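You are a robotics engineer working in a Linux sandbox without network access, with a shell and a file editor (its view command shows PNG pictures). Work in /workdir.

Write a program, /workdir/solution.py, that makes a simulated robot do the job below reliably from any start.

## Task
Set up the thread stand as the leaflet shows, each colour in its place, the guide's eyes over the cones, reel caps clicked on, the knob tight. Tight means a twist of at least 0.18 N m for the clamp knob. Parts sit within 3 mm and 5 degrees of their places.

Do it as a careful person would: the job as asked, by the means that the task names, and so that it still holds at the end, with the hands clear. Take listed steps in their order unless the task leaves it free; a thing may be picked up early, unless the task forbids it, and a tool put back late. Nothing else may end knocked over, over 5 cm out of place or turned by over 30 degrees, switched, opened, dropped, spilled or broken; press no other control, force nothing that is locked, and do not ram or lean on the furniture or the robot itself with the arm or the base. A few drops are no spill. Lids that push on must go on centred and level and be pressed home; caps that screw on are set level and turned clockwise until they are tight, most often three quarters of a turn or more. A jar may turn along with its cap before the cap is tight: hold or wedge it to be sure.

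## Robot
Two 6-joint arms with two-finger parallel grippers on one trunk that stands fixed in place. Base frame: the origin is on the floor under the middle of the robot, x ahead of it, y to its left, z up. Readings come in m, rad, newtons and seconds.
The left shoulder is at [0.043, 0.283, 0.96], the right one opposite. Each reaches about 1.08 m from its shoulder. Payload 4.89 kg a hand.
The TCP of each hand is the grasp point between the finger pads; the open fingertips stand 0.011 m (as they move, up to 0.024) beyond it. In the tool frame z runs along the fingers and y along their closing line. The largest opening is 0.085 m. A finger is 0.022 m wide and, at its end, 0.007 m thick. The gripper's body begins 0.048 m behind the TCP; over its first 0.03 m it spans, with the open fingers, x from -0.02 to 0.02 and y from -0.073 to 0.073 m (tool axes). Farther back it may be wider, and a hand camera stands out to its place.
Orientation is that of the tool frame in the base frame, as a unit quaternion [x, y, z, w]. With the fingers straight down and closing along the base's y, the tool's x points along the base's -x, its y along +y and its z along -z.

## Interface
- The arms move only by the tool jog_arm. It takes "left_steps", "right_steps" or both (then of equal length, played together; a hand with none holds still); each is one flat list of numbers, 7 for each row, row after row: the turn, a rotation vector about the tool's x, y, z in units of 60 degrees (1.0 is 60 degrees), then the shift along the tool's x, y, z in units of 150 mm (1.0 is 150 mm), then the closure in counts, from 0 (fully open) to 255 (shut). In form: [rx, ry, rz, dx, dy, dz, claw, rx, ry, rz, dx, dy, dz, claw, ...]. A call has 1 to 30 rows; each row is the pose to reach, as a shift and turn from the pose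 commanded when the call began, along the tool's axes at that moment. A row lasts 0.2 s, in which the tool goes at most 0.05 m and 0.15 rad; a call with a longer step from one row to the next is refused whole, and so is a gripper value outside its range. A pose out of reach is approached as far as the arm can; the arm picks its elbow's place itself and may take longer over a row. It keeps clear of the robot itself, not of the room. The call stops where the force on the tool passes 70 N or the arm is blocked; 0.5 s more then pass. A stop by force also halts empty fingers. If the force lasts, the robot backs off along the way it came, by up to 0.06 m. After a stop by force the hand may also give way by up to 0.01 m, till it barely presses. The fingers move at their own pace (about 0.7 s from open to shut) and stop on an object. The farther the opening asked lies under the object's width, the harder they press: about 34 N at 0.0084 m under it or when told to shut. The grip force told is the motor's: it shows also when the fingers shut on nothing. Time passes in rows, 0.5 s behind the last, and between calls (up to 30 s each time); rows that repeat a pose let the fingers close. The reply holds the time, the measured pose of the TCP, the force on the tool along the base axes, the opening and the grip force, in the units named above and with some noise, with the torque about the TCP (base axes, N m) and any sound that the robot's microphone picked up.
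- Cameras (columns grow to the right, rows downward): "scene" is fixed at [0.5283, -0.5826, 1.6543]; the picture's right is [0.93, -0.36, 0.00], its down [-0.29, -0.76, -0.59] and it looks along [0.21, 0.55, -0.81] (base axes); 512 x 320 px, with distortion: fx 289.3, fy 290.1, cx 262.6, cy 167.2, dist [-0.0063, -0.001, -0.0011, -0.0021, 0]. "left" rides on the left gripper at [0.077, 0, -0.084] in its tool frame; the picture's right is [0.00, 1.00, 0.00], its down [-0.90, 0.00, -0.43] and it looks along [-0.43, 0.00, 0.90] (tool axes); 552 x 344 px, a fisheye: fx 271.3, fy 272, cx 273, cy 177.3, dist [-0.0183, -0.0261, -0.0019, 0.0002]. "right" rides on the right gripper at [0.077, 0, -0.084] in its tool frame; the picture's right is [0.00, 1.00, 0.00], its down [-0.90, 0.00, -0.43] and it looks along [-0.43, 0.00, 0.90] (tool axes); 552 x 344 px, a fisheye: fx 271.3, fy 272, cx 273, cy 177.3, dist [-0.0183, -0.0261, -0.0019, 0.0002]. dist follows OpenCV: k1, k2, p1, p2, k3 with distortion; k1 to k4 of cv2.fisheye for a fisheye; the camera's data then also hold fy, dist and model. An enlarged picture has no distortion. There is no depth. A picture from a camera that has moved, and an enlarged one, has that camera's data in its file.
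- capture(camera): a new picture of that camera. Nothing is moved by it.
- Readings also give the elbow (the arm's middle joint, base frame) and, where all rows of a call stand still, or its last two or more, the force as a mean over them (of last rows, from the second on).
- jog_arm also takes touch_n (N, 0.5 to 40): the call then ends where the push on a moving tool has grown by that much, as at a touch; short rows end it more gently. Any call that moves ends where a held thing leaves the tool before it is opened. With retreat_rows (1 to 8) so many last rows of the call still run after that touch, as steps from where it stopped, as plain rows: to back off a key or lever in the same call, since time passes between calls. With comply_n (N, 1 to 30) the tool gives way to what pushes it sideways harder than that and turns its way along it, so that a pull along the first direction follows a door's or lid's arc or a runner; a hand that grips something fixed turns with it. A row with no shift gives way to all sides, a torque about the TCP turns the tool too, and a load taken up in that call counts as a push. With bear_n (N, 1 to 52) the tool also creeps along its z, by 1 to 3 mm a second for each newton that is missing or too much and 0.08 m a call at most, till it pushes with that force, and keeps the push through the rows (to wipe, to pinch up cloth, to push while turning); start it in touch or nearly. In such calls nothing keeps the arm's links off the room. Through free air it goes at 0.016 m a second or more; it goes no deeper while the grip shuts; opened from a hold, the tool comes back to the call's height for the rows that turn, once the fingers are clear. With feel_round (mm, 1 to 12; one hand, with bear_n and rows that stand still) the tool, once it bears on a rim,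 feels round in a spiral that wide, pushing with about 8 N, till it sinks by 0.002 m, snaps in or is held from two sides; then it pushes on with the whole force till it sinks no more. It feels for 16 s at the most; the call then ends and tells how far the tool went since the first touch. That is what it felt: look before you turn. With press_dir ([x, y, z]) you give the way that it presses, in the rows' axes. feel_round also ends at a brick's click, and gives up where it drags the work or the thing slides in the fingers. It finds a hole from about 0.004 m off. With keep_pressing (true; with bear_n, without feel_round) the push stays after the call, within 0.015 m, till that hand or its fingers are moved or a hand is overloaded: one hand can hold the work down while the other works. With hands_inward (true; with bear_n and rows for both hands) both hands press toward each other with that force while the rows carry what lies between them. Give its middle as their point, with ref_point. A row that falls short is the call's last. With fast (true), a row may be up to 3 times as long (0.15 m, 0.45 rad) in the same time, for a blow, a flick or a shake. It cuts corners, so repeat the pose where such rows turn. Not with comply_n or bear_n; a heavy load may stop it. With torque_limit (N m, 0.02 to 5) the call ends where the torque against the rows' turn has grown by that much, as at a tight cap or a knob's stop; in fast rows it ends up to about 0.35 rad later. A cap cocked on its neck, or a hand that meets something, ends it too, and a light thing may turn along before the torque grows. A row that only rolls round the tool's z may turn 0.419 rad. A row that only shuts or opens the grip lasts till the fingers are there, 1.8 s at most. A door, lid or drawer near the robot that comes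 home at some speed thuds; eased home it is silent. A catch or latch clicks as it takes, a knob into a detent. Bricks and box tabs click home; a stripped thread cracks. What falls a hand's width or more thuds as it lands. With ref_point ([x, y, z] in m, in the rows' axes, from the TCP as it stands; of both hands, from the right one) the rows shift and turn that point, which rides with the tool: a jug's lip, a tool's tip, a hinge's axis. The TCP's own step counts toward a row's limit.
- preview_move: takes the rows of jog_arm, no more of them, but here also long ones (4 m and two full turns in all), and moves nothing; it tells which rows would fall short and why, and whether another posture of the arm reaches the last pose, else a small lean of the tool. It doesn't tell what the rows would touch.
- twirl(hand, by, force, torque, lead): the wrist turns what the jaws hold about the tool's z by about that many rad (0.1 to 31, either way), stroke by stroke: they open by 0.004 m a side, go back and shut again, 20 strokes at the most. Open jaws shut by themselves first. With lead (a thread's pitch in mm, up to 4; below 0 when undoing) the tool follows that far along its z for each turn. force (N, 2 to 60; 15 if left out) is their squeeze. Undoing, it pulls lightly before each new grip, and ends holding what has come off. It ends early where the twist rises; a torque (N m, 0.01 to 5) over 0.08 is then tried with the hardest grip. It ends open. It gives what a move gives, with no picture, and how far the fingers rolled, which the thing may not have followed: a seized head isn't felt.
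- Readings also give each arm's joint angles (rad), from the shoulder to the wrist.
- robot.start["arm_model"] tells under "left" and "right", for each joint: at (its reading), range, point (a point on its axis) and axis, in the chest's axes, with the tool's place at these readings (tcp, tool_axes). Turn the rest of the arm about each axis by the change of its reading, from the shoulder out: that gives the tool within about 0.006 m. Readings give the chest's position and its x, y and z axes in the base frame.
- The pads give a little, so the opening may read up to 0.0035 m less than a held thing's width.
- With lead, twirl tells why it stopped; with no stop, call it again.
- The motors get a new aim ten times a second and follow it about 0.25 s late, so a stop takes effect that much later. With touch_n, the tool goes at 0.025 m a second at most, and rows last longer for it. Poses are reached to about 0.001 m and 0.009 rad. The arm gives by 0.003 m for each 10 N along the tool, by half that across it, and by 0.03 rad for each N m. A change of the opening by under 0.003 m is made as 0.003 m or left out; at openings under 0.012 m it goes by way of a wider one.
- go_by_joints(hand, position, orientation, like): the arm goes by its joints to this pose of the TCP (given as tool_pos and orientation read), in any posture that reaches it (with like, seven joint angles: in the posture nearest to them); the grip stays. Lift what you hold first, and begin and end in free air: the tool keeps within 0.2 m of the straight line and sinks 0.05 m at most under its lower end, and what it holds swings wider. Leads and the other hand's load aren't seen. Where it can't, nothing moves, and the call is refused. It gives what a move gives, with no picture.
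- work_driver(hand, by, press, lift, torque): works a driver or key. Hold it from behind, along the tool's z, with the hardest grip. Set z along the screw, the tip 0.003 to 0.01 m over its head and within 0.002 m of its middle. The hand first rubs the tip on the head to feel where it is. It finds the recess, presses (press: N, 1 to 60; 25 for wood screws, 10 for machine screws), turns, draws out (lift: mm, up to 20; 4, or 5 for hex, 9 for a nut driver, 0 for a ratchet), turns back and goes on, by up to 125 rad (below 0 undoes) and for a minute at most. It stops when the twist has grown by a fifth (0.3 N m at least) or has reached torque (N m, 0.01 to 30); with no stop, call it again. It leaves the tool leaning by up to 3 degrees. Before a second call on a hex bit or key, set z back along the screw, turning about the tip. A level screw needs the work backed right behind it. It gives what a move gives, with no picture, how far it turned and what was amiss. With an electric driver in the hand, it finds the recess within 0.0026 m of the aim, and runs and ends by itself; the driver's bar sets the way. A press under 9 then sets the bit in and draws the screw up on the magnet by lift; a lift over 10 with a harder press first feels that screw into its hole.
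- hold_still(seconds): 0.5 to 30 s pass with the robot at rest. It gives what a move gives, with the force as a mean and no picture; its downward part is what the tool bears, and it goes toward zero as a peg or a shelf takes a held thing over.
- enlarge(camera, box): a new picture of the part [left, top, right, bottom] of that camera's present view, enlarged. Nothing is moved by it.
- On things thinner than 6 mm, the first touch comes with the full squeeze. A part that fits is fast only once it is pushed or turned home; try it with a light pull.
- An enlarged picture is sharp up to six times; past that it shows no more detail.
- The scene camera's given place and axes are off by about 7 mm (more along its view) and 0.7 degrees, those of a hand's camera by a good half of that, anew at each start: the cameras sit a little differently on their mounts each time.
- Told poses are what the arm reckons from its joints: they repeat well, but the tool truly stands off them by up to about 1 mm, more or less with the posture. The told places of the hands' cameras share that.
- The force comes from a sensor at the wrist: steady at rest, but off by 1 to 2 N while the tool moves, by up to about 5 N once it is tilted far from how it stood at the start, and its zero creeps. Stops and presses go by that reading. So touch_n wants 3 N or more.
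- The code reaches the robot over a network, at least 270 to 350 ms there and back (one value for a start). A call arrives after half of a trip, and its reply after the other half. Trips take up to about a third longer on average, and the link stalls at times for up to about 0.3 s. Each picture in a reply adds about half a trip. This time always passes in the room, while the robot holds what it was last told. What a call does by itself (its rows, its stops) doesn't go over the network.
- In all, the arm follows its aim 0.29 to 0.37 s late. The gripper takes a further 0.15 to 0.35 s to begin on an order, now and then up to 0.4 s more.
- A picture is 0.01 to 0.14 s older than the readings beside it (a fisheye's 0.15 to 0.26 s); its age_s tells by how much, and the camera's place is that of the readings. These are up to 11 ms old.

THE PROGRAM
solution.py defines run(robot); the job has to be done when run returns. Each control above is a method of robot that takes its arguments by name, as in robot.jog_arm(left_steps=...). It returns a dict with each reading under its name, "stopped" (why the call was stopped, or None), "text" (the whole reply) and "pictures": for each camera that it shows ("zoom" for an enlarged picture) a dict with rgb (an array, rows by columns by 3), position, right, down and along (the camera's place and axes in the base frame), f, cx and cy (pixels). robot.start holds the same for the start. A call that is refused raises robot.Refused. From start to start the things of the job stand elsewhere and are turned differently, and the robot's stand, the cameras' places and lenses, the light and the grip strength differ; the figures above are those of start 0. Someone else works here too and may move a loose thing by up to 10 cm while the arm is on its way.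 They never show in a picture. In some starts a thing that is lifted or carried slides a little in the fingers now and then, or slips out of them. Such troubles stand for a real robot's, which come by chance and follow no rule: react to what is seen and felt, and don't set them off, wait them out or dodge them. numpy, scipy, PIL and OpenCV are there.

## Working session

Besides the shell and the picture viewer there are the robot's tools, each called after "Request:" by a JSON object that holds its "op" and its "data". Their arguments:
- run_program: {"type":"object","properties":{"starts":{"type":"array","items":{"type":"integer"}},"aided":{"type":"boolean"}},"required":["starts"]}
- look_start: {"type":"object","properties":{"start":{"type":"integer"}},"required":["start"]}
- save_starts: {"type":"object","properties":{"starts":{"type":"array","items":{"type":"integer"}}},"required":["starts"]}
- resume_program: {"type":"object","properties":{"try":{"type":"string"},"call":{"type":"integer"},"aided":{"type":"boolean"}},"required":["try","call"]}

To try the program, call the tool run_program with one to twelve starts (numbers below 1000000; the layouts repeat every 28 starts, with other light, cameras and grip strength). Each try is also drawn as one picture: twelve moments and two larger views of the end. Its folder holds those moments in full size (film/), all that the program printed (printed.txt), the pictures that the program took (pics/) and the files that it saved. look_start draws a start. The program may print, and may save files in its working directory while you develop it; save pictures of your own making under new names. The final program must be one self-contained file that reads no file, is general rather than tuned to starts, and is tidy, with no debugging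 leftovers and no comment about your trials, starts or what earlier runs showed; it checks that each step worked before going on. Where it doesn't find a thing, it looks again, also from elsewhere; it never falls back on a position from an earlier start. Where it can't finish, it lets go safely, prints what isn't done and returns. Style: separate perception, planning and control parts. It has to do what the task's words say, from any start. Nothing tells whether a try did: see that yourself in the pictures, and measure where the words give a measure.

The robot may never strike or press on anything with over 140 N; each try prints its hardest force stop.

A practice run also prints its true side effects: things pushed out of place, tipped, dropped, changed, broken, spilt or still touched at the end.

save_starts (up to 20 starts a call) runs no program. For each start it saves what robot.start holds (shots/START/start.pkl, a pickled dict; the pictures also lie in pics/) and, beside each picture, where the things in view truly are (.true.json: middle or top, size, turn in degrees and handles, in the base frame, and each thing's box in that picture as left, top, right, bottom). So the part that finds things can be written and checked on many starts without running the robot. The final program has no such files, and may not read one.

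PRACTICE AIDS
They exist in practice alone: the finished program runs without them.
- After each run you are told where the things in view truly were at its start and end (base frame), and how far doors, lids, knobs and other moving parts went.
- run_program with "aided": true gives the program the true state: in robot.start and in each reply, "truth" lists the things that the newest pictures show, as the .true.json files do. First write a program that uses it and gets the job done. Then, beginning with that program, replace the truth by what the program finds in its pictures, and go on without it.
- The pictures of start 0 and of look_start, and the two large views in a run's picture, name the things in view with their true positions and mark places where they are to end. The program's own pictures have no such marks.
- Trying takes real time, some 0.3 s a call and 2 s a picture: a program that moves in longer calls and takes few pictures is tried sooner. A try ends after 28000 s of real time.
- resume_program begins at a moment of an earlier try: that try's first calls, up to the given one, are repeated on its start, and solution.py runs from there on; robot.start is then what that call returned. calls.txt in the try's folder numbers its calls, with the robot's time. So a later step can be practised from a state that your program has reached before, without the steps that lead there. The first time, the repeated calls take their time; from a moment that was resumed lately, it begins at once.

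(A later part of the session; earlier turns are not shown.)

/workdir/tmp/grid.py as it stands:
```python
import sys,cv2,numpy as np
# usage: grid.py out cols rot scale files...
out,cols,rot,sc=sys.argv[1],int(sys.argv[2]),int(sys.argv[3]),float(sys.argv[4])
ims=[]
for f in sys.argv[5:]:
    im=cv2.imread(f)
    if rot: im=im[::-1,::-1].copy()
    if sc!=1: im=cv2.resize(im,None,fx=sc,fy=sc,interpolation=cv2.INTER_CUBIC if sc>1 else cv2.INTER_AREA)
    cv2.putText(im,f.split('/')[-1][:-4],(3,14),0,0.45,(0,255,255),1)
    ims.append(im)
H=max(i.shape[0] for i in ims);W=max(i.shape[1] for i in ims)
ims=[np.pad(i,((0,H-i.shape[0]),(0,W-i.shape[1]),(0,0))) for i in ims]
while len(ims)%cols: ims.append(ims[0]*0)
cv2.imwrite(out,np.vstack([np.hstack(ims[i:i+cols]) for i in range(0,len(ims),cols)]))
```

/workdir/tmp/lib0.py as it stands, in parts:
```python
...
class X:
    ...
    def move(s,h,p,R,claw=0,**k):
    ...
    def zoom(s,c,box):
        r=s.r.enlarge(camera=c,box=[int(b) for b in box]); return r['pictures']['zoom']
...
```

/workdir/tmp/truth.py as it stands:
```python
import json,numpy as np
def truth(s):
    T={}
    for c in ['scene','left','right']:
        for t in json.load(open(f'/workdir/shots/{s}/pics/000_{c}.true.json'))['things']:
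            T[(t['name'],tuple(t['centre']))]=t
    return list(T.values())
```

```bash
cd /workdir; cat > tmp/plan.py <<'E'
import sys; sys.path.insert(0,'tmp')
from truth import *
import cv2
ims=[]
col={'red':(0,0,220),'yel':(0,200,220),'blu':(220,60,0),'gre':(0,140,0),'pur':(160,0,120),'pin':(160,90,230),'con':(150,150,150),'ree':(0,0,0),'cla':(60,60,60)}
S=330
for s in range(28):
    im=np.full((220,420,3),255,np.uint8)
    P=lambda x,y:(int(210-y*S),int((1.18-x)*S))
    for y in(0.42,-0.42): cv2.circle(im,P(0.06,y),int(0.89*S),(200,220,200),1)
    for t in truth(s):
        c=np.array(t['centre'][:2]);a=np.radians(t['yaw']);R=np.array([[np.cos(a),-np.sin(a)],[np.sin(a),np.cos(a)]])
        if t['name'][:3] in col: cv2.circle(im,P(*c),int(t['size'][0]/2*S),col[t['name'][:3]],-1 if t['name'][:3]!='cla' else 2)
        else:
            h=np.array(t['size'][:2])/2
            cv2.polylines(im,[np.array([P(*(c+R@(h*k))) for k in([1,1],[1,-1],[-1,-1],[-1,1])])],True,(120,120,0),1)
            cv2.circle(im,P(*(c+R@[0,h[1]])),3,(120,120,0),-1)
    cv2.putText(im,str(s),(3,15),0,0.6,(0,0,0),2); cv2.rectangle(im,(0,0),(419,219),(0,0,0),1)
    ims.append(im)
cv2.imwrite('tmp/g.png',np.vstack([np.hstack(ims[i:i+4]) for i in range(0,28,4)]))
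E
python3 tmp/plan.py
```

```text
(no output)
```

View /workdir/tmp/g.png

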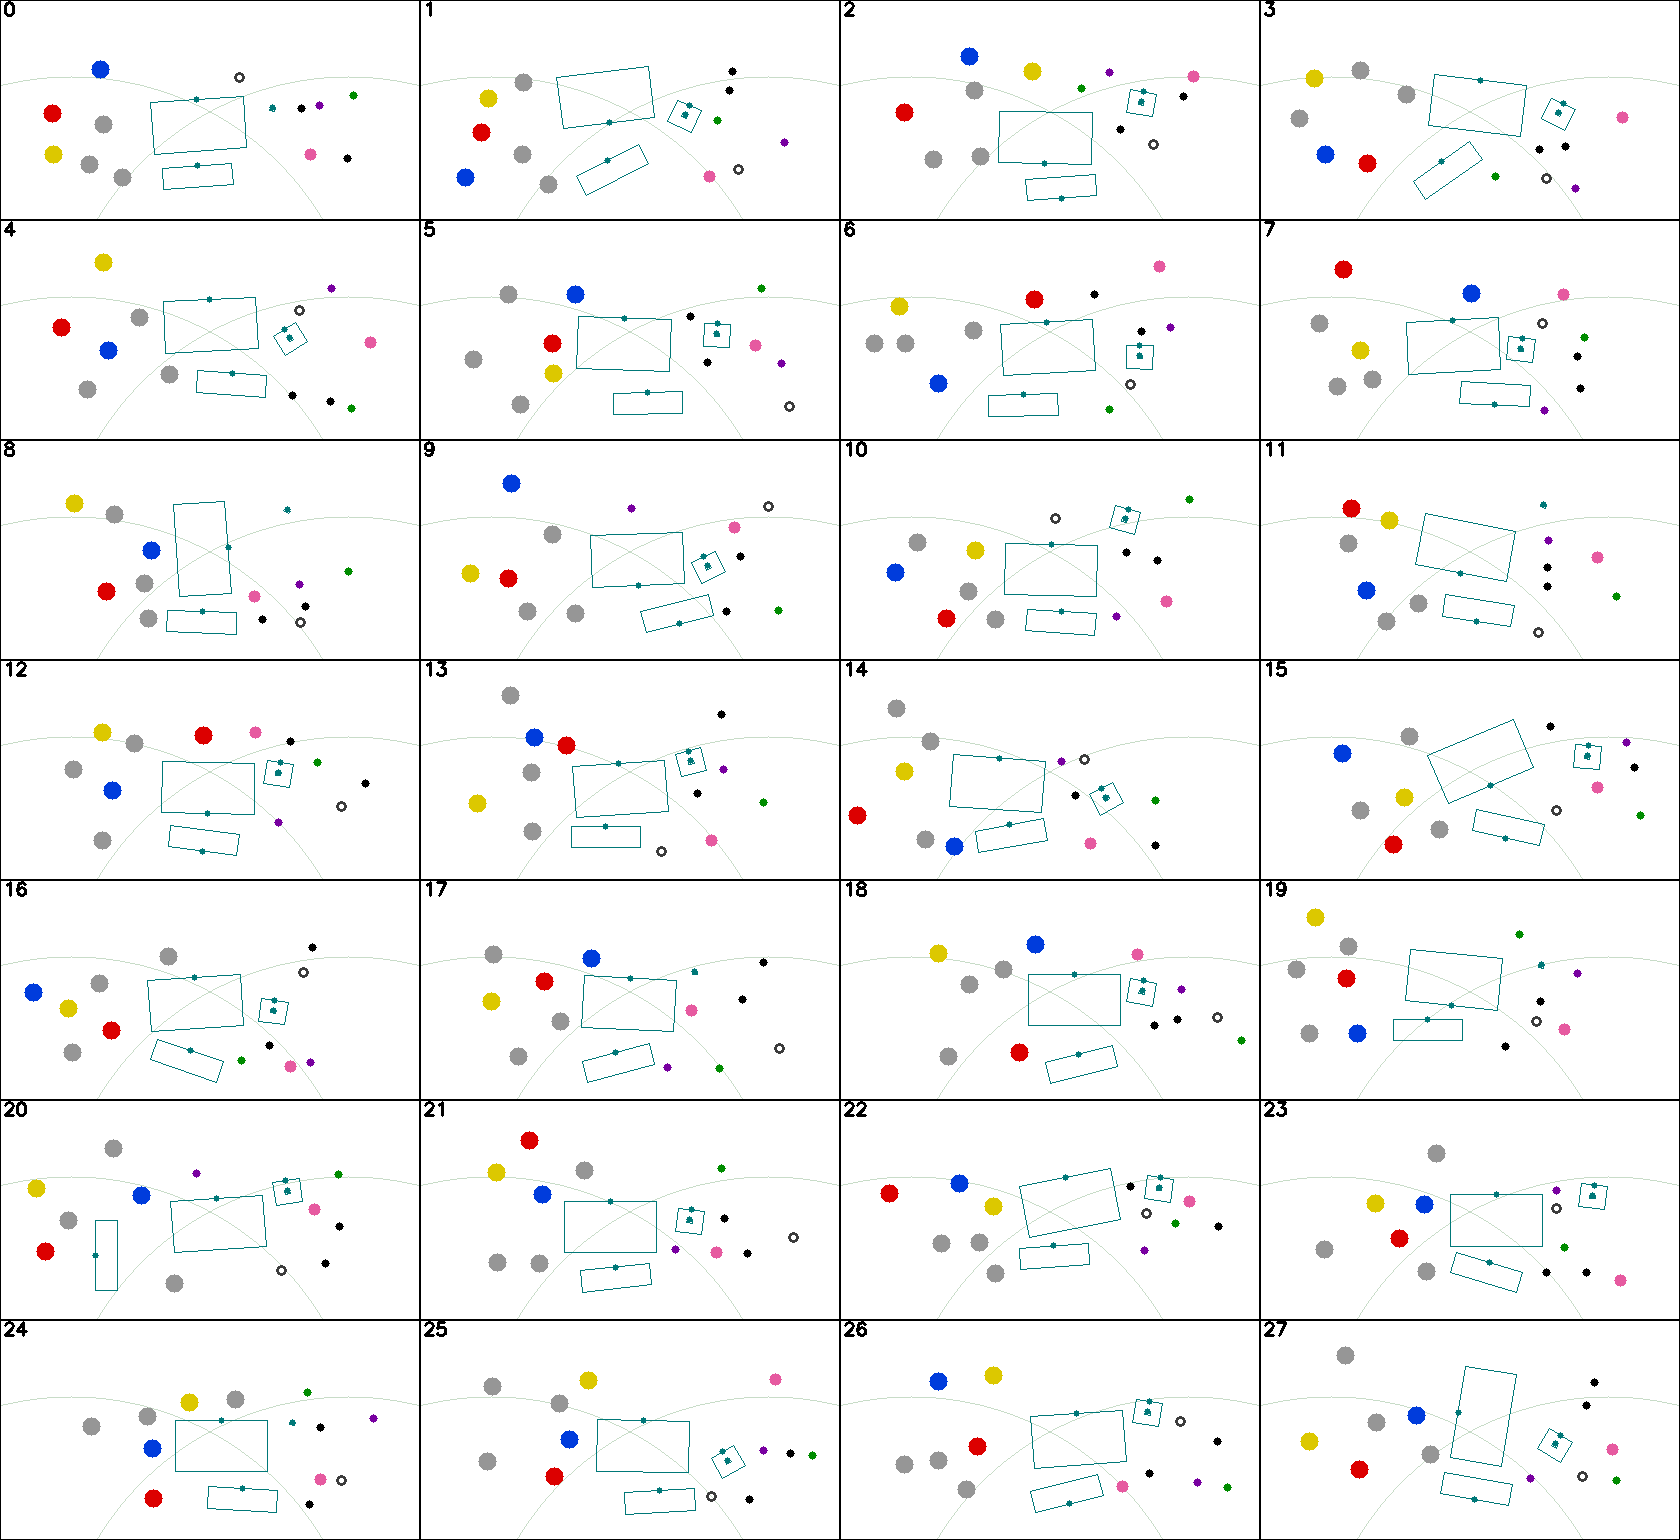

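```bash
cd /workdir; mkdir -p dev; cat > tmp/ik.py <<'E'
import numpy as np
from scipy.spatial.transform import Rotation as Rot
SIDE={'left':1,'right':-1}
def ik(hand,p,R):
    s=SIDE[hand]; z=R[:,2]; W=np.asarray(p)-0.242*z-np.array([0.06,0.42*s,0.96])
    d=np.hypot(W[0],W[1]); az=np.arctan2(W[1],W[0])+s*np.arcsin(0.134/d)
    u=np.array([np.cos(az),np.sin(az),0]); n=np.array([-u[1],u[0],0])
    a=np.cross(z,n); a/=np.linalg.norm(a)
    E=W-0.1*a; r=E@u; h=E[2]; L=np.hypot(r,h)
    c=(L*L-0.425**2-0.392**2)/(2*0.425*0.392); q4=np.arccos(np.clip(c,-1,1))
    q2=np.arctan2(r,h)-np.arctan2(0.392*np.sin(q4),0.425+0.392*np.cos(q4))
    q5=q2+q4+np.arctan2(a[2],a@u); q6=np.pi/2+s*np.arcsin(z@n)
    x=R[:,0]; q7=s*np.arctan2(x@np.cross(z,a),-x@a)
    return np.array([-s*az,q2,0,q4,q5,q6,q7]),0.817-L
if __name__=='__main__':
    def down(yaw=0,pitch=0):
        return (Rot.from_euler('z',yaw,degrees=True)*Rot.from_euler('y',-pitch,degrees=True)*Rot.from_quat([0,1,0,0])).as_matrix()
    np.set_printoptions(precision=3,suppress=True)
    print(ik('left',[0.5111,0.23,1.0719],down()),'[0.12, -0.035, 0.0, 1.787, 1.752, 1.571, 0.12]')
    print(ik('right',[0.8576,-0.0474,0.8607],down(-25,29.5)),'[0.384, 0.965, 0.0, 1.047, 2.386, 1.939, 0.749]')
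    print(ik('right',[0.8995,-0.0794,1.1012],down(0,40)),'[0.286, 0.74, 0.0, 0.955, 2.363, 1.756, 0.223]')
E
python3 tmp/ik.py; grep -A6 'left_tool_pos: \[0.8498' runs/004_start0/printed.txt | head -7; cd tmp; python3 -c "
from ik import *
print(ik('left',[0.8498,0.0309,1.0794],Rot.from_quat([-0.002, 0.985, -0.001, 0.17]).as_matrix()))"
```

```text
(array([ 0.121, -0.035,  0.   ,  1.787,  1.753,  1.571,  0.121]), np.float64(0.30443378741689264)) [0.12, -0.035, 0.0, 1.787, 1.752, 1.571, 0.12]
(array([0.384, 0.966, 0.   , 1.043, 2.377, 1.939, 0.751]), np.float64(0.10847689397027194)) [0.384, 0.965, 0.0, 1.047, 2.386, 1.939, 0.749]
(array([0.286, 0.737, 0.   , 0.964, 2.379, 1.753, 0.221]), np.float64(0.09288429882177873)) [0.286, 0.74, 0.0, 0.955, 2.363, 1.756, 0.223]
left_tool_pos: [0.8498, 0.0309, 1.0794]
left_orientation: [-0.002, 0.985, -0.001, 0.17]
left_contact_force: [0.0, -0.1, 0.3]
left_moment: [0.01, 0.05, -0.02]
left_opening: 0.0851
left_finger_force: 0.1
left_joint angles: [0.335, 0.82, 0.0, 0.684, 1.831, 1.679, 0.323]
(array([0.33522827, 0.8216978 , 0.        , 0.68247438, 1.82870242,
       1.68006865, 0.32138347]), np.float64(0.04702790962274905))
```

```bash
cd /workdir; cat tmp/lib0.py > solution.py; cat >> solution.py <<'E'
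def run(robot):
    x=X(robot)
    B=np.array([0.80,0.034,0.775])
    def view(h,yaw,pitch,dist,half,T=B):
        R=down(yaw,pitch)
        along=R.apply([-0.43,0,0.903]); dn=R.apply([-0.903,0,-0.43])
        cam=T-along*dist+dn*0.05
        p=cam-R.apply([0.077,0,-0.084])
        x.move(h,p,R); robot.hold_still(seconds=0.5)
        w=min(271*half/dist,130)
        x.zoom(h,[273-w,177-48-w,273+w,177-48+w])
    for yaw,pitch,dist in [(0,0,0.33),(-50,0,0.33),(-90,5,0.3),(-90,25,0.33),(-20,30,0.33),(40,10,0.3),(80,10,0.33)]:
        view('left',yaw,pitch,dist,0.16)
    x.move('left',[0.7,0.1,1.05],down(90,0))
    x.move('left',[0.7,0.1,1.05],down(130,-10))
    view('left',135,-25,0.3,0.16)
    x.move('left',[0.7,0.1,1.05],down(60,0))
    # look at the right gripper
    x.move('left',[0.5,0.25,1.10],down(-90,0))
    x.move('left',[0.5,0.2,1.15],down(-90,64.5))
    x.move('right',[0.5,-0.2,1.02],down(0,0))
    robot.hold_still(seconds=0.5)
    x.zoom('left',[173,40,373,240])
    x.move('right',[0.5,-0.2,1.02],down(90,0))
    robot.hold_still(seconds=0.5)
    x.zoom('left',[173,40,373,240])
    for claw in (85,170,255):
        x.move('right',[0.5,-0.2,1.02],down(90,0),claw)
        r=robot.jog_arm(right_steps=[0,0,0,0,0,0,claw]*4); print(claw,r['right_opening'])
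        x.zoom('left',[173,40,373,240])
    for i in range(8):
        r=robot.jog_arm(right_steps=[0,0,0,0.0003/0.15,0,0,255]); print(r['right_tool_pos'],r['right_orientation'])
    for i in range(3):
        r=robot.hold_still(seconds=0.5); print(r['right_tool_pos'],r['right_orientation'])
    for c in range(0,256,32):
        r=robot.jog_arm(right_steps=[0,0,0,0,0,0,c]); print(c,r['right_opening'],r['t'])
    print(robot.preview_move(right_steps=[0,0,0,0,-4,0,0])['text'])
E
```

```text
(no output)
```

Request:
{"op": "run_program", "data": {"starts": [0], "aided": true}}

```text
start 0: the program crashed; ended at 4 s after 3 calls; force stops 0; side effects: none; picture: runs/007_start0/film.png
truly, at the start (base frame, m): thread stand base middle [0.8, 0.034, 0.782], turned -86.0 degrees; cone holder middle [0.802, 0.322, 0.765], turned -60.0 degrees; cone holder middle [0.643, 0.265, 0.765], turned -168.0 degrees; cone holder middle [0.682, 0.366, 0.765], turned -71.0 degrees; red overlock cone middle [0.836, 0.478, 0.796], turned 150.0 degrees; yellow overlock cone middle [0.711, 0.474, 0.796], turned -37.0 degrees; blue overlock cone middle [0.968, 0.331, 0.796], turned 147.0 degrees; green cotton reel middle [0.892, -0.436, 0.767], turned 107.0 degrees; purple cotton reel middle [0.861, -0.333, 0.767], turned 36.0 degrees; pin cushion middle [0.712, -0.306, 0.758], turned -17.0 degrees; guide mast middle [0.848, -0.189, 0.849], turned -104.0 degrees; thread guide middle [0.645, 0.037, 0.747], turned -86.0 degrees; reel cap middle [0.699, -0.418, 0.748], turned 113.0 degrees; reel cap middle [0.851, -0.277, 0.748], turned 162.0 degrees; clamp knob middle [0.944, -0.088, 0.752], turned -18.0 degrees
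truly, at the end (base frame, m): thread stand base middle [0.8, 0.034, 0.782], turned -86.0 degrees; cone holder middle [0.802, 0.322, 0.765], turned -60.0 degrees; cone holder middle [0.643, 0.265, 0.765], turned -168.0 degrees; cone holder middle [0.682, 0.366, 0.765], turned -71.0 degrees; red overlock cone middle [0.836, 0.478, 0.796], turned 150.0 degrees; yellow overlock cone middle [0.711, 0.474, 0.796], turned -37.0 degrees; blue overlock cone middle [0.968, 0.331, 0.796], turned 147.0 degrees; green cotton reel middle [0.892, -0.436, 0.767], turned 107.0 degrees; purple cotton reel middle [0.861, -0.333, 0.767], turned 36.0 degrees; pin cushion middle [0.712, -0.306, 0.758], turned -17.0 degrees; guide mast middle [0.848, -0.189, 0.849], turned -104.0 degrees; thread guide middle [0.645, 0.037, 0.747], turned -86.0 degrees; reel cap middle [0.699, -0.418, 0.748], turned 113.0 degrees; reel cap middle [0.851, -0.277, 0.748], turned 162.0 degrees; clamp knob middle [0.944, -0.088, 0.752], turned -18.0 degrees; mast block middle [0.848, -0.189, 0.756], turned -104.0 degrees
move [0.78025 0.034   1.01049] None [0.7804, 0.0342, 1.0108] [0.326, 0.834, 0.0, 0.719, 1.55, 1.571, 0.326]
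Traceback (most recent call last):
  File "solution.py", line 42, in run
    view('left',yaw,pitch,dist,0.16)
    ~~~~^^^^^^^^^^^^^^^^^^^^^^^^^^^^
  File "solution.py", line 40, in view
    x.zoom(h,[273-w,177-48-w,273+w,177-48+w])
    ~~~~~~^^^^^^^^^^^^^^^^^^^^^^^^^^^^^^^^^^^
  File "solution.py", line 18, in zoom
    r=s.r.enlarge(camera=c,box=[int(b) for b in box]); return r['pictures']['zoom']
Refused: -1 is not a number from 0 to 344
```

```bash
cd /workdir; ls runs
```

```text
002_start1
004_start0
005_start0
006_start0
007_start0
```

```bash
cd /workdir; sed -i 's/w=min(271\*half\/dist,130)/w=min(271*half\/dist,125)/' solution.py
```

```text
(no output)
```

Request:
{"op": "run_program", "data": {"starts": [0], "aided": true}}

```text
start 0: the program ran to its end; ended at 94 s after 64 calls; force stops 0; side effects: none; picture: runs/008_start0/film.png
truly, at the start (base frame, m): thread stand base middle [0.8, 0.034, 0.782], turned -86.0 degrees; cone holder middle [0.802, 0.322, 0.765], turned -60.0 degrees; cone holder middle [0.643, 0.265, 0.765], turned -168.0 degrees; cone holder middle [0.682, 0.366, 0.765], turned -71.0 degrees; red overlock cone middle [0.836, 0.478, 0.796], turned 150.0 degrees; yellow overlock cone middle [0.711, 0.474, 0.796], turned -37.0 degrees; blue overlock cone middle [0.968, 0.331, 0.796], turned 147.0 degrees; green cotton reel middle [0.892, -0.436, 0.767], turned 107.0 degrees; purple cotton reel middle [0.861, -0.333, 0.767], turned 36.0 degrees; pin cushion middle [0.712, -0.306, 0.758], turned -17.0 degrees; guide mast middle [0.848, -0.189, 0.849], turned -104.0 degrees; thread guide middle [0.645, 0.037, 0.747], turned -86.0 degrees; reel cap middle [0.699, -0.418, 0.748], turned 113.0 degrees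; reel cap middle [0.851, -0.277, 0.748], turned 162.0 degrees; clamp knob middle [0.944, -0.088, 0.752], turned -18.0 degrees
truly, at the end (base frame, m): thread stand base middle [0.8, 0.034, 0.782], turned -86.0 degrees; cone holder middle [0.802, 0.322, 0.765], turned -60.0 degrees; cone holder middle [0.643, 0.265, 0.765], turned -168.0 degrees; cone holder middle [0.682, 0.366, 0.765], turned -71.0 degrees; red overlock cone middle [0.836, 0.478, 0.796], turned 150.0 degrees; yellow overlock cone middle [0.711, 0.474, 0.796], turned -37.0 degrees; blue overlock cone middle [0.968, 0.331, 0.796], turned 147.0 degrees; green cotton reel middle [0.892, -0.436, 0.767], turned 107.0 degrees; purple cotton reel middle [0.861, -0.333, 0.767], turned 36.0 degrees; pin cushion middle [0.712, -0.306, 0.758], turned -17.0 degrees; guide mast middle [0.848, -0.189, 0.849], turned -104.0 degrees; thread guide middle [0.645, 0.037, 0.747], turned -86.0 degrees; reel cap middle [0.699, -0.418, 0.748], turned 113.0 degrees; reel cap middle [0.851, -0.277, 0.748], turned 162.0 degrees; clamp knob middle [0.944, -0.088, 0.752], turned -18.0 degrees; mast block middle [0.848, -0.189, 0.756], turned -104.0 degrees
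1] None [0.8001, 0.1514, 0.9814] [0.044, 0.674, 0.0, 1.138, 1.836, 1.134, -1.522]
move [0.67328339 0.08012107 0.96906532] None [0.6729, 0.0807, 0.9691] [0.304, 0.382, 0.0, 1.805, 2.71, 1.545, -0.038]
move [0.76711048 0.00640242 0.97904445] None [0.7674, 0.0062, 0.9778] [0.412, 0.806, 0.0, 0.878, 1.759, 1.726, 1.107]
move [ 0.78952166 -0.02542563  1.00348283] None [0.7893, -0.0249, 1.0032] [0.438, 1.096, 0.0, 0.239, 1.293, 1.738, 1.838]
move [0.7, 0.1, 1.05] None [0.7004, 0.0996, 1.051] [0.276, 0.525, 0.0, 1.134, 1.66, 1.573, 1.85]
move [0.7, 0.1, 1.05] None [0.6997, 0.1, 1.0499] [0.243, 0.44, 0.0, 1.309, 1.883, 1.475, 2.52]
move [0.74211239 0.09188761 0.96676948] None [0.7427, 0.0915, 0.9677] [0.194, 0.508, 0.0, 1.541, 2.419, 1.333, 2.592]
move [0.7, 0.1, 1.05] None [0.6996, 0.0999, 1.0492] [0.274, 0.518, 0.0, 1.15, 1.676, 1.569, 1.321]
move [0.5, 0.25, 1.1] None [0.5006, 0.2503, 1.1001] [0.08, -0.089, 0.0, 1.766, 1.679, 1.571, -1.491]
move [0.5, 0.2, 1.15] None [0.5004, 0.1997, 1.1507] [-0.304, -0.115, 0.0, 1.876, 1.192, 0.534, -2.203]
move [0.5, -0.2, 1.02] None [0.4996, -0.1998, 1.0205] [0.188, 0.002, 0.0, 1.887, 1.887, 1.573, 0.188]
move [0.5, -0.2, 1.02] None [0.5003, -0.2, 1.0199] [0.187, 0.003, 0.0, 1.885, 1.887, 1.569, -1.386]
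move [0.5, -0.2, 1.02] None [0.5003, -0.2, 1.0199] [0.187, 0.003, 0.0, 1.885, 1.887, 1.569, -1.384]
85 0.0571
move [0.5, -0.2, 1.02] None [0.5003, -0.2, 1.0199] [0.187, 0.003, 0.0, 1.885, 1.887, 1.569, -1.384]
170 0.0283
move [0.5, -0.2, 1.02] None [0.4994, -0.1996, 1.0196] [0.19, 0.0, 0.0, 1.892, 1.897, 1.574, -1.381]
255 0.0
[0.4994, -0.1996, 1.0196] [-0.707, 0.707, -0.002, 0.001]
[0.4992, -0.2006, 1.0196] [-0.707, 0.707, -0.002, 0.001]
[0.4992, -0.2006, 1.0196] [-0.707, 0.707, -0.002, 0.001]
[0.4992, -0.2006, 1.0196] [-0.707, 0.707, -0.002, 0.001]
[0.4996, -0.2017, 1.0198] [-0.707, 0.707, -0.002, 0.001]
[0.4996, -0.2016, 1.0198] [-0.707, 0.707, -0.002, 0.001]
[0.4996, -0.2016, 1.0198] [-0.707, 0.707, -0.002, 0.001]
[0.4992, -0.2027, 1.0198] [-0.707, 0.707, -0.002, 0.001]
[0.4992, -0.2026, 1.0198] [-0.707, 0.707, -0.002, 0.001]
[0.4992, -0.2026, 1.0198] [-0.707, 0.707, -0.002, 0.001]
[0.4992, -0.2026, 1.0198] [-0.707, 0.707, -0.002, 0.001]
0 0.0851 82.9
32 0.0745 84.5
64 0.0644 86.0
96 0.0532 87.6
128 0.0423 89.1
160 0.0311 90.7
192 0.0213 92.0
224 0.0104 93.6
right hand would fall short: row 1 (row 1: joint 3 at its end (1 is at the shoulder); short by 0.196 m and 0.0 rad; no clear posture reaches the last pose from here)
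```

```bash
cd /workdir; R=$(ls -d runs/* | tail -1); cat $R/printed.txt; Z=$(ls $R/pics/*zoom.png); python3 tmp/grid.py tmp/g.png 4 0 0.7 $(echo "$Z" | head -8);  python3 tmp/grid.py tmp/g2.png 3 1 1 $(echo "$Z" | tail -5)
```

```text
move [0.78025 0.034   1.01049] None [0.7801, 0.0344, 1.0104] [0.326, 0.833, 0.0, 0.721, 1.552, 1.571, 0.326]
move [0.78730494 0.04912938 1.01049   ] None [0.788, 0.0493, 1.0108] [0.305, 0.831, 0.0, 0.726, 1.555, 1.567, -0.565]
move [0.8        0.05898719 0.98200996] None [0.7995, 0.0584, 0.9815] [0.267, 0.824, 0.0, 0.817, 1.665, 1.487, -1.302]
move [0.8        0.15142195 0.98007971] None [0.8001, 0.1514, 0.9814] [0.044, 0.674, 0.0, 1.138, 1.836, 1.134, -1.522]
move [0.67328339 0.08012107 0.96906532] None [0.6729, 0.0807, 0.9691] [0.304, 0.382, 0.0, 1.805, 2.71, 1.545, -0.038]
move [0.76711048 0.00640242 0.97904445] None [0.7674, 0.0062, 0.9778] [0.412, 0.806, 0.0, 0.878, 1.759, 1.726, 1.107]
move [ 0.78952166 -0.02542563  1.00348283] None [0.7893, -0.0249, 1.0032] [0.438, 1.096, 0.0, 0.239, 1.293, 1.738, 1.838]
move [0.7, 0.1, 1.05] None [0.7004, 0.0996, 1.051] [0.276, 0.525, 0.0, 1.134, 1.66, 1.573, 1.85]
move [0.7, 0.1, 1.05] None [0.6997, 0.1, 1.0499] [0.243, 0.44, 0.0, 1.309, 1.883, 1.475, 2.52]
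move [0.74211239 0.09188761 0.96676948] None [0.7427, 0.0915, 0.9677] [0.194, 0.508, 0.0, 1.541, 2.419, 1.333, 2.592]
move [0.7, 0.1, 1.05] None [0.6996, 0.0999, 1.0492] [0.274, 0.518, 0.0, 1.15, 1.676, 1.569, 1.321]
move [0.5, 0.25, 1.1] None [0.5006, 0.2503, 1.1001] [0.08, -0.089, 0.0, 1.766, 1.679, 1.571, -1.491]
move [0.5, 0.2, 1.15] None [0.5004, 0.1997, 1.1507] [-0.304, -0.115, 0.0, 1.876, 1.192, 0.534, -2.203]
move [0.5, -0.2, 1.02] None [0.4996, -0.1998, 1.0205] [0.188, 0.002, 0.0, 1.887, 1.887, 1.573, 0.188]
move [0.5, -0.2, 1.02] None [0.5003, -0.2, 1.0199] [0.187, 0.003, 0.0, 1.885, 1.887, 1.569, -1.386]
move [0.5, -0.2, 1.02] None [0.5003, -0.2, 1.0199] [0.187, 0.003, 0.0, 1.885, 1.887, 1.569, -1.384]
85 0.0571
move [0.5, -0.2, 1.02] None [0.5003, -0.2, 1.0199] [0.187, 0.003, 0.0, 1.885, 1.887, 1.569, -1.384]
170 0.0283
move [0.5, -0.2, 1.02] None [0.4994, -0.1996, 1.0196] [0.19, 0.0, 0.0, 1.892, 1.897, 1.574, -1.381]
255 0.0
[0.4994, -0.1996, 1.0196] [-0.707, 0.707, -0.002, 0.001]
[0.4992, -0.2006, 1.0196] [-0.707, 0.707, -0.002, 0.001]
[0.4992, -0.2006, 1.0196] [-0.707, 0.707, -0.002, 0.001]
[0.4992, -0.2006, 1.0196] [-0.707, 0.707, -0.002, 0.001]
[0.4996, -0.2017, 1.0198] [-0.707, 0.707, -0.002, 0.001]
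[0.4996, -0.2016, 1.0198] [-0.707, 0.707, -0.002, 0.001]
[0.4996, -0.2016, 1.0198] [-0.707, 0.707, -0.002, 0.001]
[0.4992, -0.2027, 1.0198] [-0.707, 0.707, -0.002, 0.001]
[0.4992, -0.2026, 1.0198] [-0.707, 0.707, -0.002, 0.001]
[0.4992, -0.2026, 1.0198] [-0.707, 0.707, -0.002, 0.001]
[0.4992, -0.2026, 1.0198] [-0.707, 0.707, -0.002, 0.001]
0 0.0851 82.9
32 0.0745 84.5
64 0.0644 86.0
96 0.0532 87.6
128 0.0423 89.1
160 0.0311 90.7
192 0.0213 92.0
224 0.0104 93.6
right hand would fall short: row 1 (row 1: joint 3 at its end (1 is at the shoulder); short by 0.196 m and 0.0 rad; no clear posture reaches the last pose from here)
```

View /workdir/tmp/g.png

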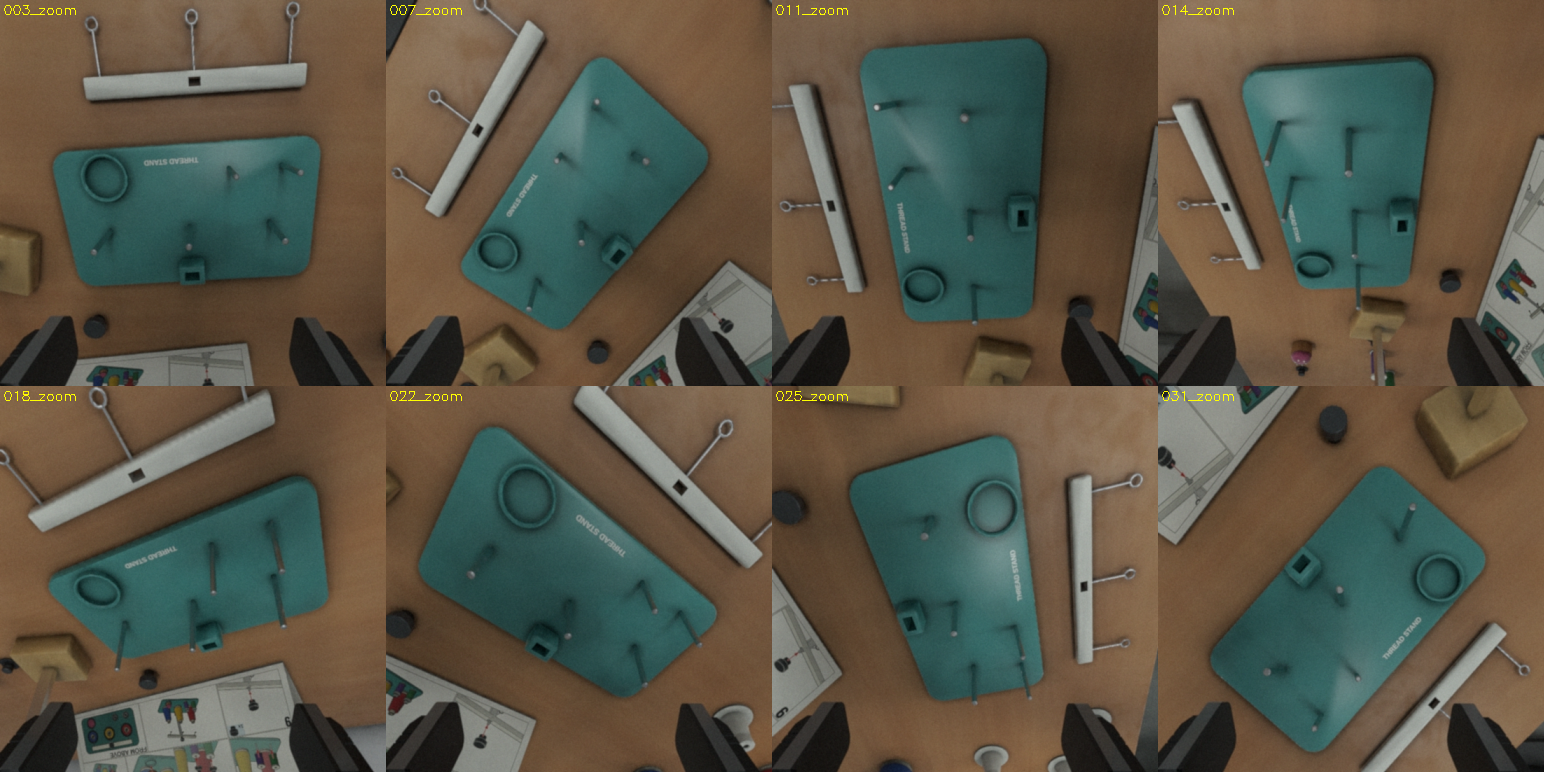

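View /workdir/tmp/g2.png

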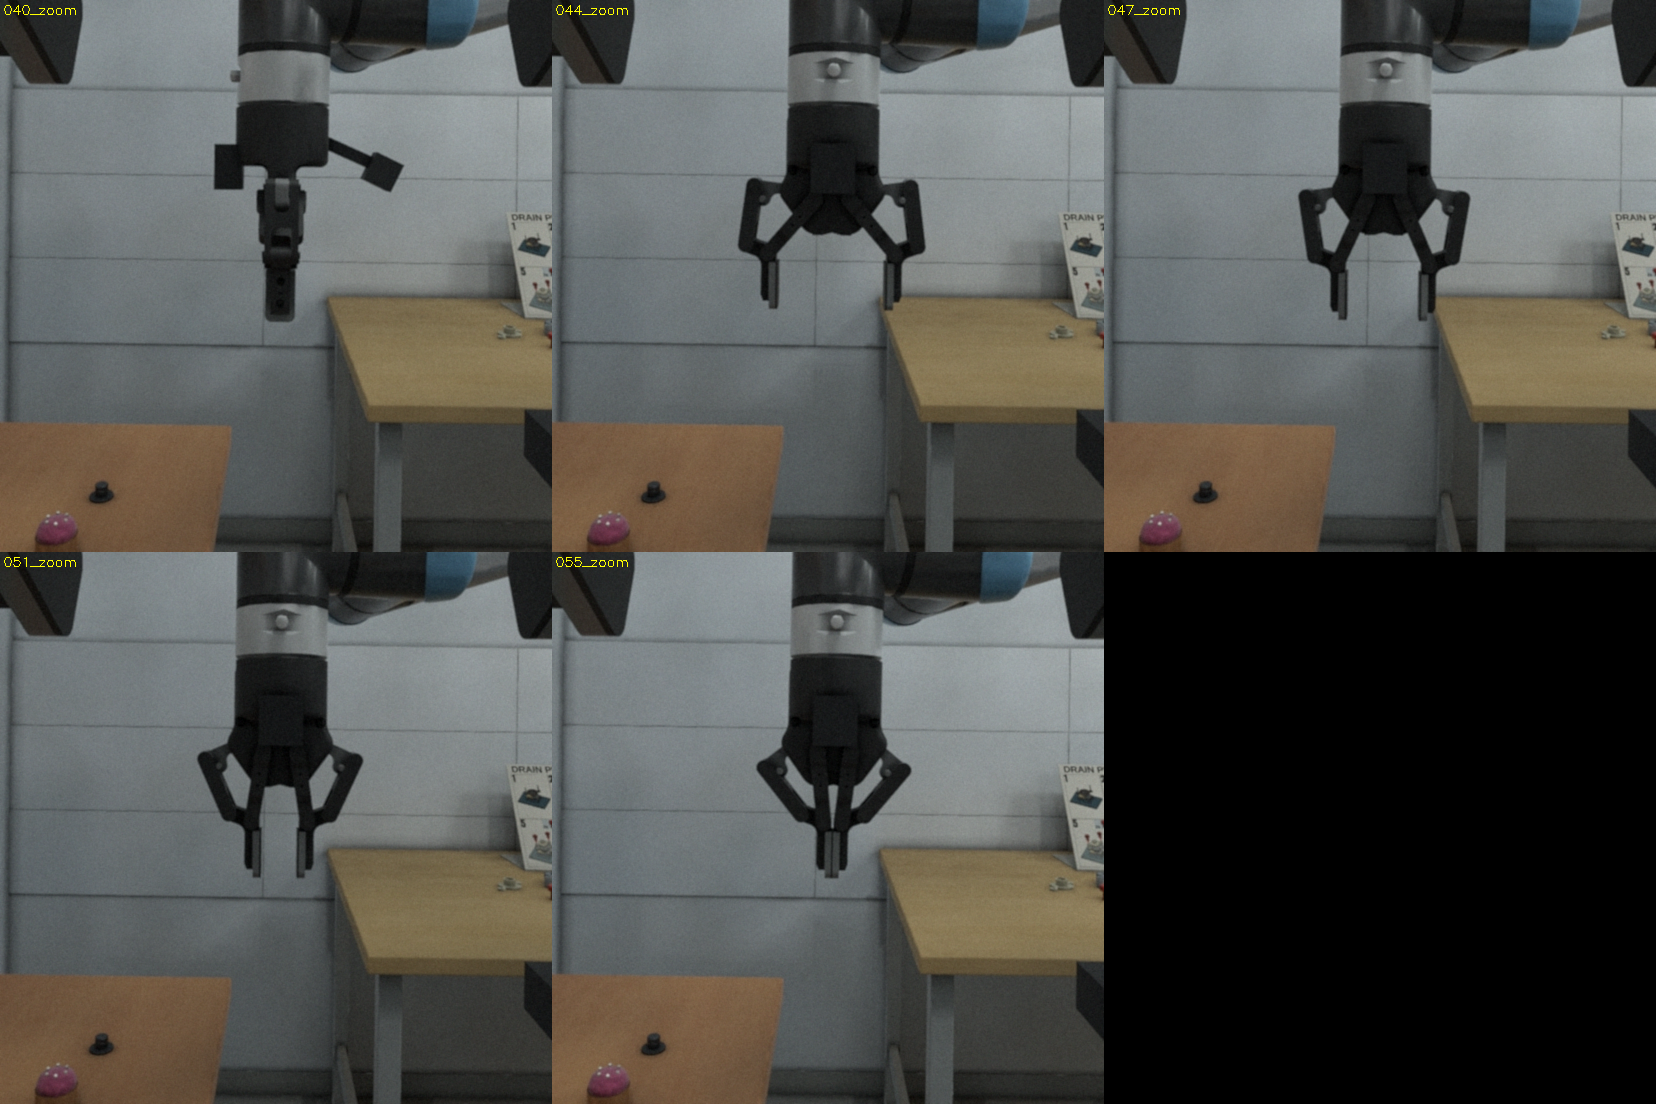

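```bash
cd /workdir; cat > tmp/vw.py <<'E'
import json,glob,numpy as np,cv2
from scipy.spatial.transform import Rotation as Rot
from scipy.optimize import least_squares
class V:
    def __init__(s,f):
        j=json.load(open(f[:-4]+'.json')); s.j=j; s.im=cv2.imread(f); s.name=f
        s.C0=np.array(j['position']); s.R0=np.array([j['right'],j['down'],j['along']]).T
        u,_,vt=np.linalg.svd(s.R0); s.R0=u@vt
        s.f=j['f'];s.c=np.array([j['cx'],j['cy']]); s.set(np.zeros(6))
    def set(s,e):
        s.C=s.C0+s.R0@e[:3]; s.R=s.R0@Rot.from_rotvec(e[3:]).as_matrix()
    def proj(s,P):
        q=(np.asarray(P)-s.C)@s.R; return s.f*q[...,:2]/q[...,2:]+s.c
    def ray(s,uv):
        d=np.append((np.array(uv,float)-s.c)/s.f,1); return s.R@d
    def at_z(s,uv,z):
        d=s.ray(uv); return s.C+d*(z-s.C[2])/d[2]
    def at_plane(s,uv,P):
        d=s.ray(uv); n=np.array(P)-s.C; n[2]=0; n/=np.linalg.norm(n)
        return s.C+d*((np.array(P)-s.C)@n)/(d@n)
E
cat > tmp/meas1.py <<'E'
import sys; sys.path.insert(0,'tmp')
from vw import *
np.set_printoptions(precision=4,suppress=True)
F=sorted(glob.glob('runs/008_start0/pics/*zoom.png'))[:8]; vs=[V(f) for f in F]
# rough picks in the 0.7 montage: red-pin, mid-pin, blue-pin, reel0, reel1
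pk=[[(285,239),(189,245),(95,252),(301,172),(236,176)],[(646,161),(582,242),(529,308),(597,101),(557,161)],[(964,118),(970,238),(974,322),(877,107),(891,187)],[(1348,173),(1354,257),(1358,307),(1268,163),(1284,218)],
[(283,626),(192,648),(118,668),(282,571),(213,592)],[(645,684),(568,636),(471,574),(699,644),(655,610)],[(974,701),(954,633),(925,536),(1029,697),(1023,658)],[(1267,671),(1339,590),(1412,507),(1314,728),(1358,678)]]
U=np.array(pk,float)
for i in range(8): U[i]-=[386*(i%4),386*(i//4)]
U=(U+0.5)/0.7-0.5
tiles=[]
for i,v in enumerate(vs):
    row=[]
    im=v.im.astype(np.float32)
    for k in range(5):
        for it in range(3):
            p=cv2.getRectSubPix(im,(13,13),tuple(U[i,k])); w=p[...,2]; w=np.clip(w-np.percentile(w,75),0,None)
            yy,xx=np.mgrid[-6:7,-6:7]; U[i,k]+=[(w*xx).sum()/w.sum(),(w*yy).sum()/w.sum()]
        row.append(cv2.resize(cv2.getRectSubPix(v.im,(25,25),tuple(U[i,k])),None,fx=5,fy=5,interpolation=cv2.INTER_NEAREST))
    tiles.append(np.vstack(row))
cv2.imwrite('tmp/g.png',np.hstack(tiles))
def res(x):
    out=[]
    for i,v in enumerate(vs):
        v.set(x[:6]); out.append((v.proj(x[6:].reshape(5,3))-U[i]).ravel())
    return np.concatenate(out)
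x=np.concatenate([np.zeros(6)]+[vs[0].at_z(U[0,k],0.824) for k in range(5)])
r=least_squares(res,x,loss='soft_l1',f_scale=1.0,x_scale=0.001); print(r.x[:6]); print(np.round(res(r.x).reshape(8,-1),1))
P=r.x[6:].reshape(5,3); print(P)
X=P[2]-P[0]; a=np.arctan2(X[1],X[0]); print(np.degrees(a)); R=Rot.from_euler('z',a).as_matrix(); print((P-P[1])@R, (np.array([0.8,0.034,0.74])-P[1])@R)
np.save('tmp/e0left.npy',r.x[:6])
E
python3 tmp/meas1.py
```

```text
[ 0.0042  0.011  -0.0112  0.016   0.001  -0.0107]
[[ 0.6  0.7  0.1  0.1 -0.   0.1  0.4  0.3 -0.1 -0.3]
 [-0.4 -0.8 -0.1  0.7 -0.2  1.  -0.5 -0.7 -0.  -0.3]
 [-1.7 -0.   0.1 -0.1  1.7 -0.   0.3 -0.1  0.2 -0.5]
 [ 0.2  0.5  0.8  0.1 -6.2 -7.8 -0.3 -0.4  1.7 -0.3]
 [ 0.9 -0.1  0.4 -0.4  0.2  0.2 -0.3  0.8 -0.4  0.3]
 [-5.2 -4.1 -0.4 -0.1 -0.9 -0.2 -1.8 -1.6 -0.3 -0.2]
 [ 0.   0.   0.4  0.5  0.4  0.7 -0.6  1.2  1.2  1.3]
 [-0.9 -0.6  0.8  0.6  0.3  0.3  0.4  0.3  0.5 -0.2]]
[[ 0.8001  0.1247  0.8235]
 [ 0.8068  0.0334  0.8228]
 [ 0.8129 -0.0579  0.8233]
 [ 0.7387  0.1308  0.8201]
 [ 0.7427  0.0748  0.8196]]
-85.98296278238553
[[-0.0916 -0.0003  0.0007]
 [ 0.      0.      0.    ]
 [ 0.0915 -0.0003  0.0005]
 [-0.102  -0.0611 -0.0027]
 [-0.0457 -0.061  -0.0033]] [-0.0011 -0.0067 -0.0828]
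```

View /workdir/tmp/g.png

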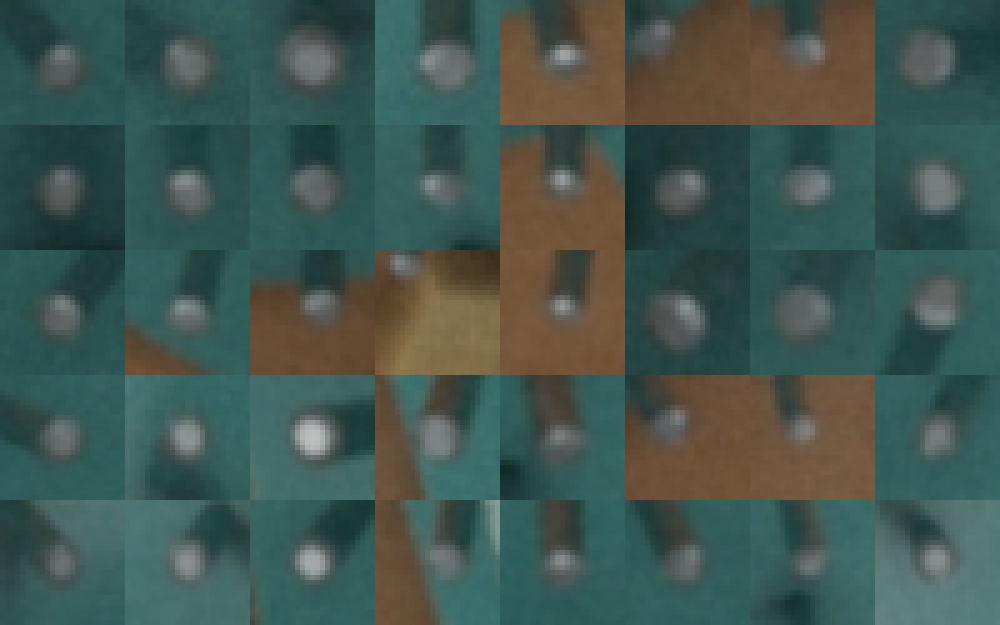

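```bash
cd /workdir; cat > tmp/meas2.py <<'E'
import sys; sys.path.insert(0,'tmp')
from vw import *
from scipy.ndimage import map_coordinates,gaussian_filter1d
np.set_printoptions(precision=4,suppress=True,linewidth=160)
F=sorted(glob.glob('runs/008_start0/pics/*zoom.png'))[:8]; vs=[V(f) for f in F]
for v in vs:
    im=cv2.GaussianBlur(v.im.astype(np.float32),(0,0),0.8); v.t=(im[...,1]-im[...,2])/(im[...,1]+im[...,2])
def outline(hx,hy,rc,z0,z1,fil,C):
    # silhouette of a filleted plate
    P=[];N=[]
    for sx,sy,a0 in((1,1,0),(-1,1,90),(-1,-1,180),(1,-1,270)):
        for a in np.radians(a0+np.array([15,45,75])):
            n=np.array([np.cos(a),np.sin(a)]); P.append(np.array([sx*(hx-rc),sy*(hy-rc)])+rc*n); N.append(n)
    for t in np.linspace(-1,1,21):
        for s in(1,-1): P.append([t*0.115,s*hy]);N.append([0,s])
    for t in np.linspace(-1,1,11):
        for s in(1,-1): P.append([s*hx,t*0.05]);N.append([s,0])
    P=np.array(P);N=np.array(N,float)
    h=((C[:2]-P)*N).sum(1); dz=C[2]-z1
    m=np.stack([dz+0*h,-h],1); m/=np.linalg.norm(m,axis=1)[:,None]
    zc=np.where(m[:,1]>0,z1-fil,z0+fil)
    Q=np.c_[P+N*(fil*(m[:,0]-1))[:,None],zc+fil*m[:,1]]
    return Q,np.c_[N,0*h]
names='ex ey ez rx ry rz x y yaw z hx hy rc th fil'.split()
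x=np.array([0.004,0.011,-0.011,0.016,0.001,-0.0107,0.8,0.034,np.radians(-86),0.74,0.14,0.075,0.02,0.014,0.002,0])
def model(x,v):
    v.set(x[:6]); v.f=v.j['f']*(1+x[15]); R=Rot.from_euler('z',x[8]).as_matrix(); o=np.array([x[6],x[7],x[9]])
    Q,N=outline(x[10],x[11],x[12],0,x[13],x[14],(v.C-o)@R)
    return v.proj(Q@R.T+o), v.proj((Q+0.0001*np.c_[-N[:,1],N[:,0],N[:,2]])@R.T+o)
for free in ([0,1,2,3,4,5,6,7,8,9,10,11,12,13],[0,1,2,3,4,5,6,7,8,9,10,11,12,13,14,15]):
  for rng in(14,8,4,3):
    obs=[]
    for v in vs:
        u,u2=model(x,v); t=u2-u; t/=np.linalg.norm(t,axis=1)[:,None]; n=np.c_[t[:,1],-t[:,0]]
        s=np.arange(-rng,rng+.1,0.25); pts=u[:,None]+s[None,:,None]*n[:,None]
        pr=map_coordinates(v.t,[pts[...,1],pts[...,0]],order=1,mode='nearest'); g=np.abs(gaussian_filter1d(pr,3,axis=1,order=1))
        k=g.argmax(1); obs.append((u+s[k][:,None]*n,n))
    def res(y):
        z=x.copy(); z[free]=y
        return np.concatenate([((model(z,v)[0]-q)*n).sum(1) for v,(q,n) in zip(vs,obs)])
    r=least_squares(res,x[free],loss='cauchy',f_scale=0.7,x_scale=0.001); x[free]=r.x
  print(dict(zip(names+['df'],np.round(x,5).tolist())),np.median(np.abs(r.fun)))
  print(np.sqrt(np.diag(np.linalg.inv(r.jac.T@r.jac)))*0.5*1000)
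  print([round(float(np.median(np.abs(a))),2) for a in r.fun.reshape(8,-1)])
E
python3 tmp/meas2.py
```

```text
{'ex': 0.00329, 'ey': 0.00441, 'ez': -0.00645, 'rx': -0.00323, 'ry': 0.00409, 'rz': -0.00657, 'x': 0.79928, 'y': 0.0326, 'yaw': -1.50395, 'z': 0.74136, 'hx': 0.14046, 'hy': 0.07838, 'rc': 0.02121, 'th': 0.01169, 'fil': 0.002, 'df': 0.0} 0.24787582155242446
[0.3527 0.4206 1.2713 0.8806 1.1456 1.6103 0.0292 0.0382 1.8235 0.2121 0.5403 0.305  0.2088 0.2796]
[0.23, 0.25, 0.25, 0.24, 0.27, 0.26, 0.25, 0.23]
{'ex': 0.00309, 'ey': 0.00526, 'ez': -0.00705, 'rx': -0.00189, 'ry': 0.00494, 'rz': -0.00807, 'x': 0.79922, 'y': 0.03255, 'yaw': -1.50219, 'z': 0.74348, 'hx': 0.141, 'hy': 0.07862, 'rc': 0.02124, 'th': 0.00786, 'fil': -0.00098, 'df': -0.00351} 0.24813146537167763
[0.3662 0.52   1.2919 0.9686 1.1951 1.6108 0.0372 0.0419 1.8546 0.7568 0.6127 0.3391 0.2106 1.3375 1.0266 2.1436]
[0.24, 0.25, 0.25, 0.24, 0.24, 0.26, 0.25, 0.26]
```

```bash
cd /workdir; cat tmp/lib0.py > solution.py; cat >> solution.py <<'E'
def run(robot):
    x=X(robot)
    x.move('left',[0.82,0.05,0.95],down(0,0))
    for ax in (4,3):
        for i in range(12):
            row=[0,0,0,0,0,0,0]; row[ax]=0.0003/0.15
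            r=robot.jog_arm(left_steps=row); print(r['left_tool_pos'],r['left_orientation'],r['left_joint angles'])
    x.st.update(r)
    S=np.array([0.8,0.034])+0.064*np.array([0.998,0.07])
    x.move('left',[S[0],S[1],0.85],down(4,0),100)
    x.move('left',[S[0],S[1],0.785],down(4,0),100,touch_n=5)
    r=x.move('left',[S[0],S[1],0.785],down(4,0),255); print(r['text'])
    print(robot.hold_still(seconds=1)['left_contact_force'])
    r=x.move('left',[S[0],S[1]+0.01,0.785],down(4,0),255,touch_n=20); print(r['left_contact_force'],r['left_moment'])
    r=x.move('left',[S[0],S[1]+0.07,0.785],down(4,0),255,touch_n=20); print(r['left_contact_force'],r['left_moment'])
    r=x.move('left',[S[0],S[1]+0.07,0.80],down(4,0),255,touch_n=25); r=robot.hold_still(seconds=1);print(r['left_contact_force'],r['left_moment'])
    robot.capture(camera='scene')
    r=x.move('left',[S[0],S[1]+0.07,0.785],down(4,0),255,touch_n=25)
    x.move('left',r['left_tool_pos'],down(4,0),100)
    x.move('left',[S[0],S[1]+0.07,0.9],down(4,0),100)
E
```

```text
(no output)
```

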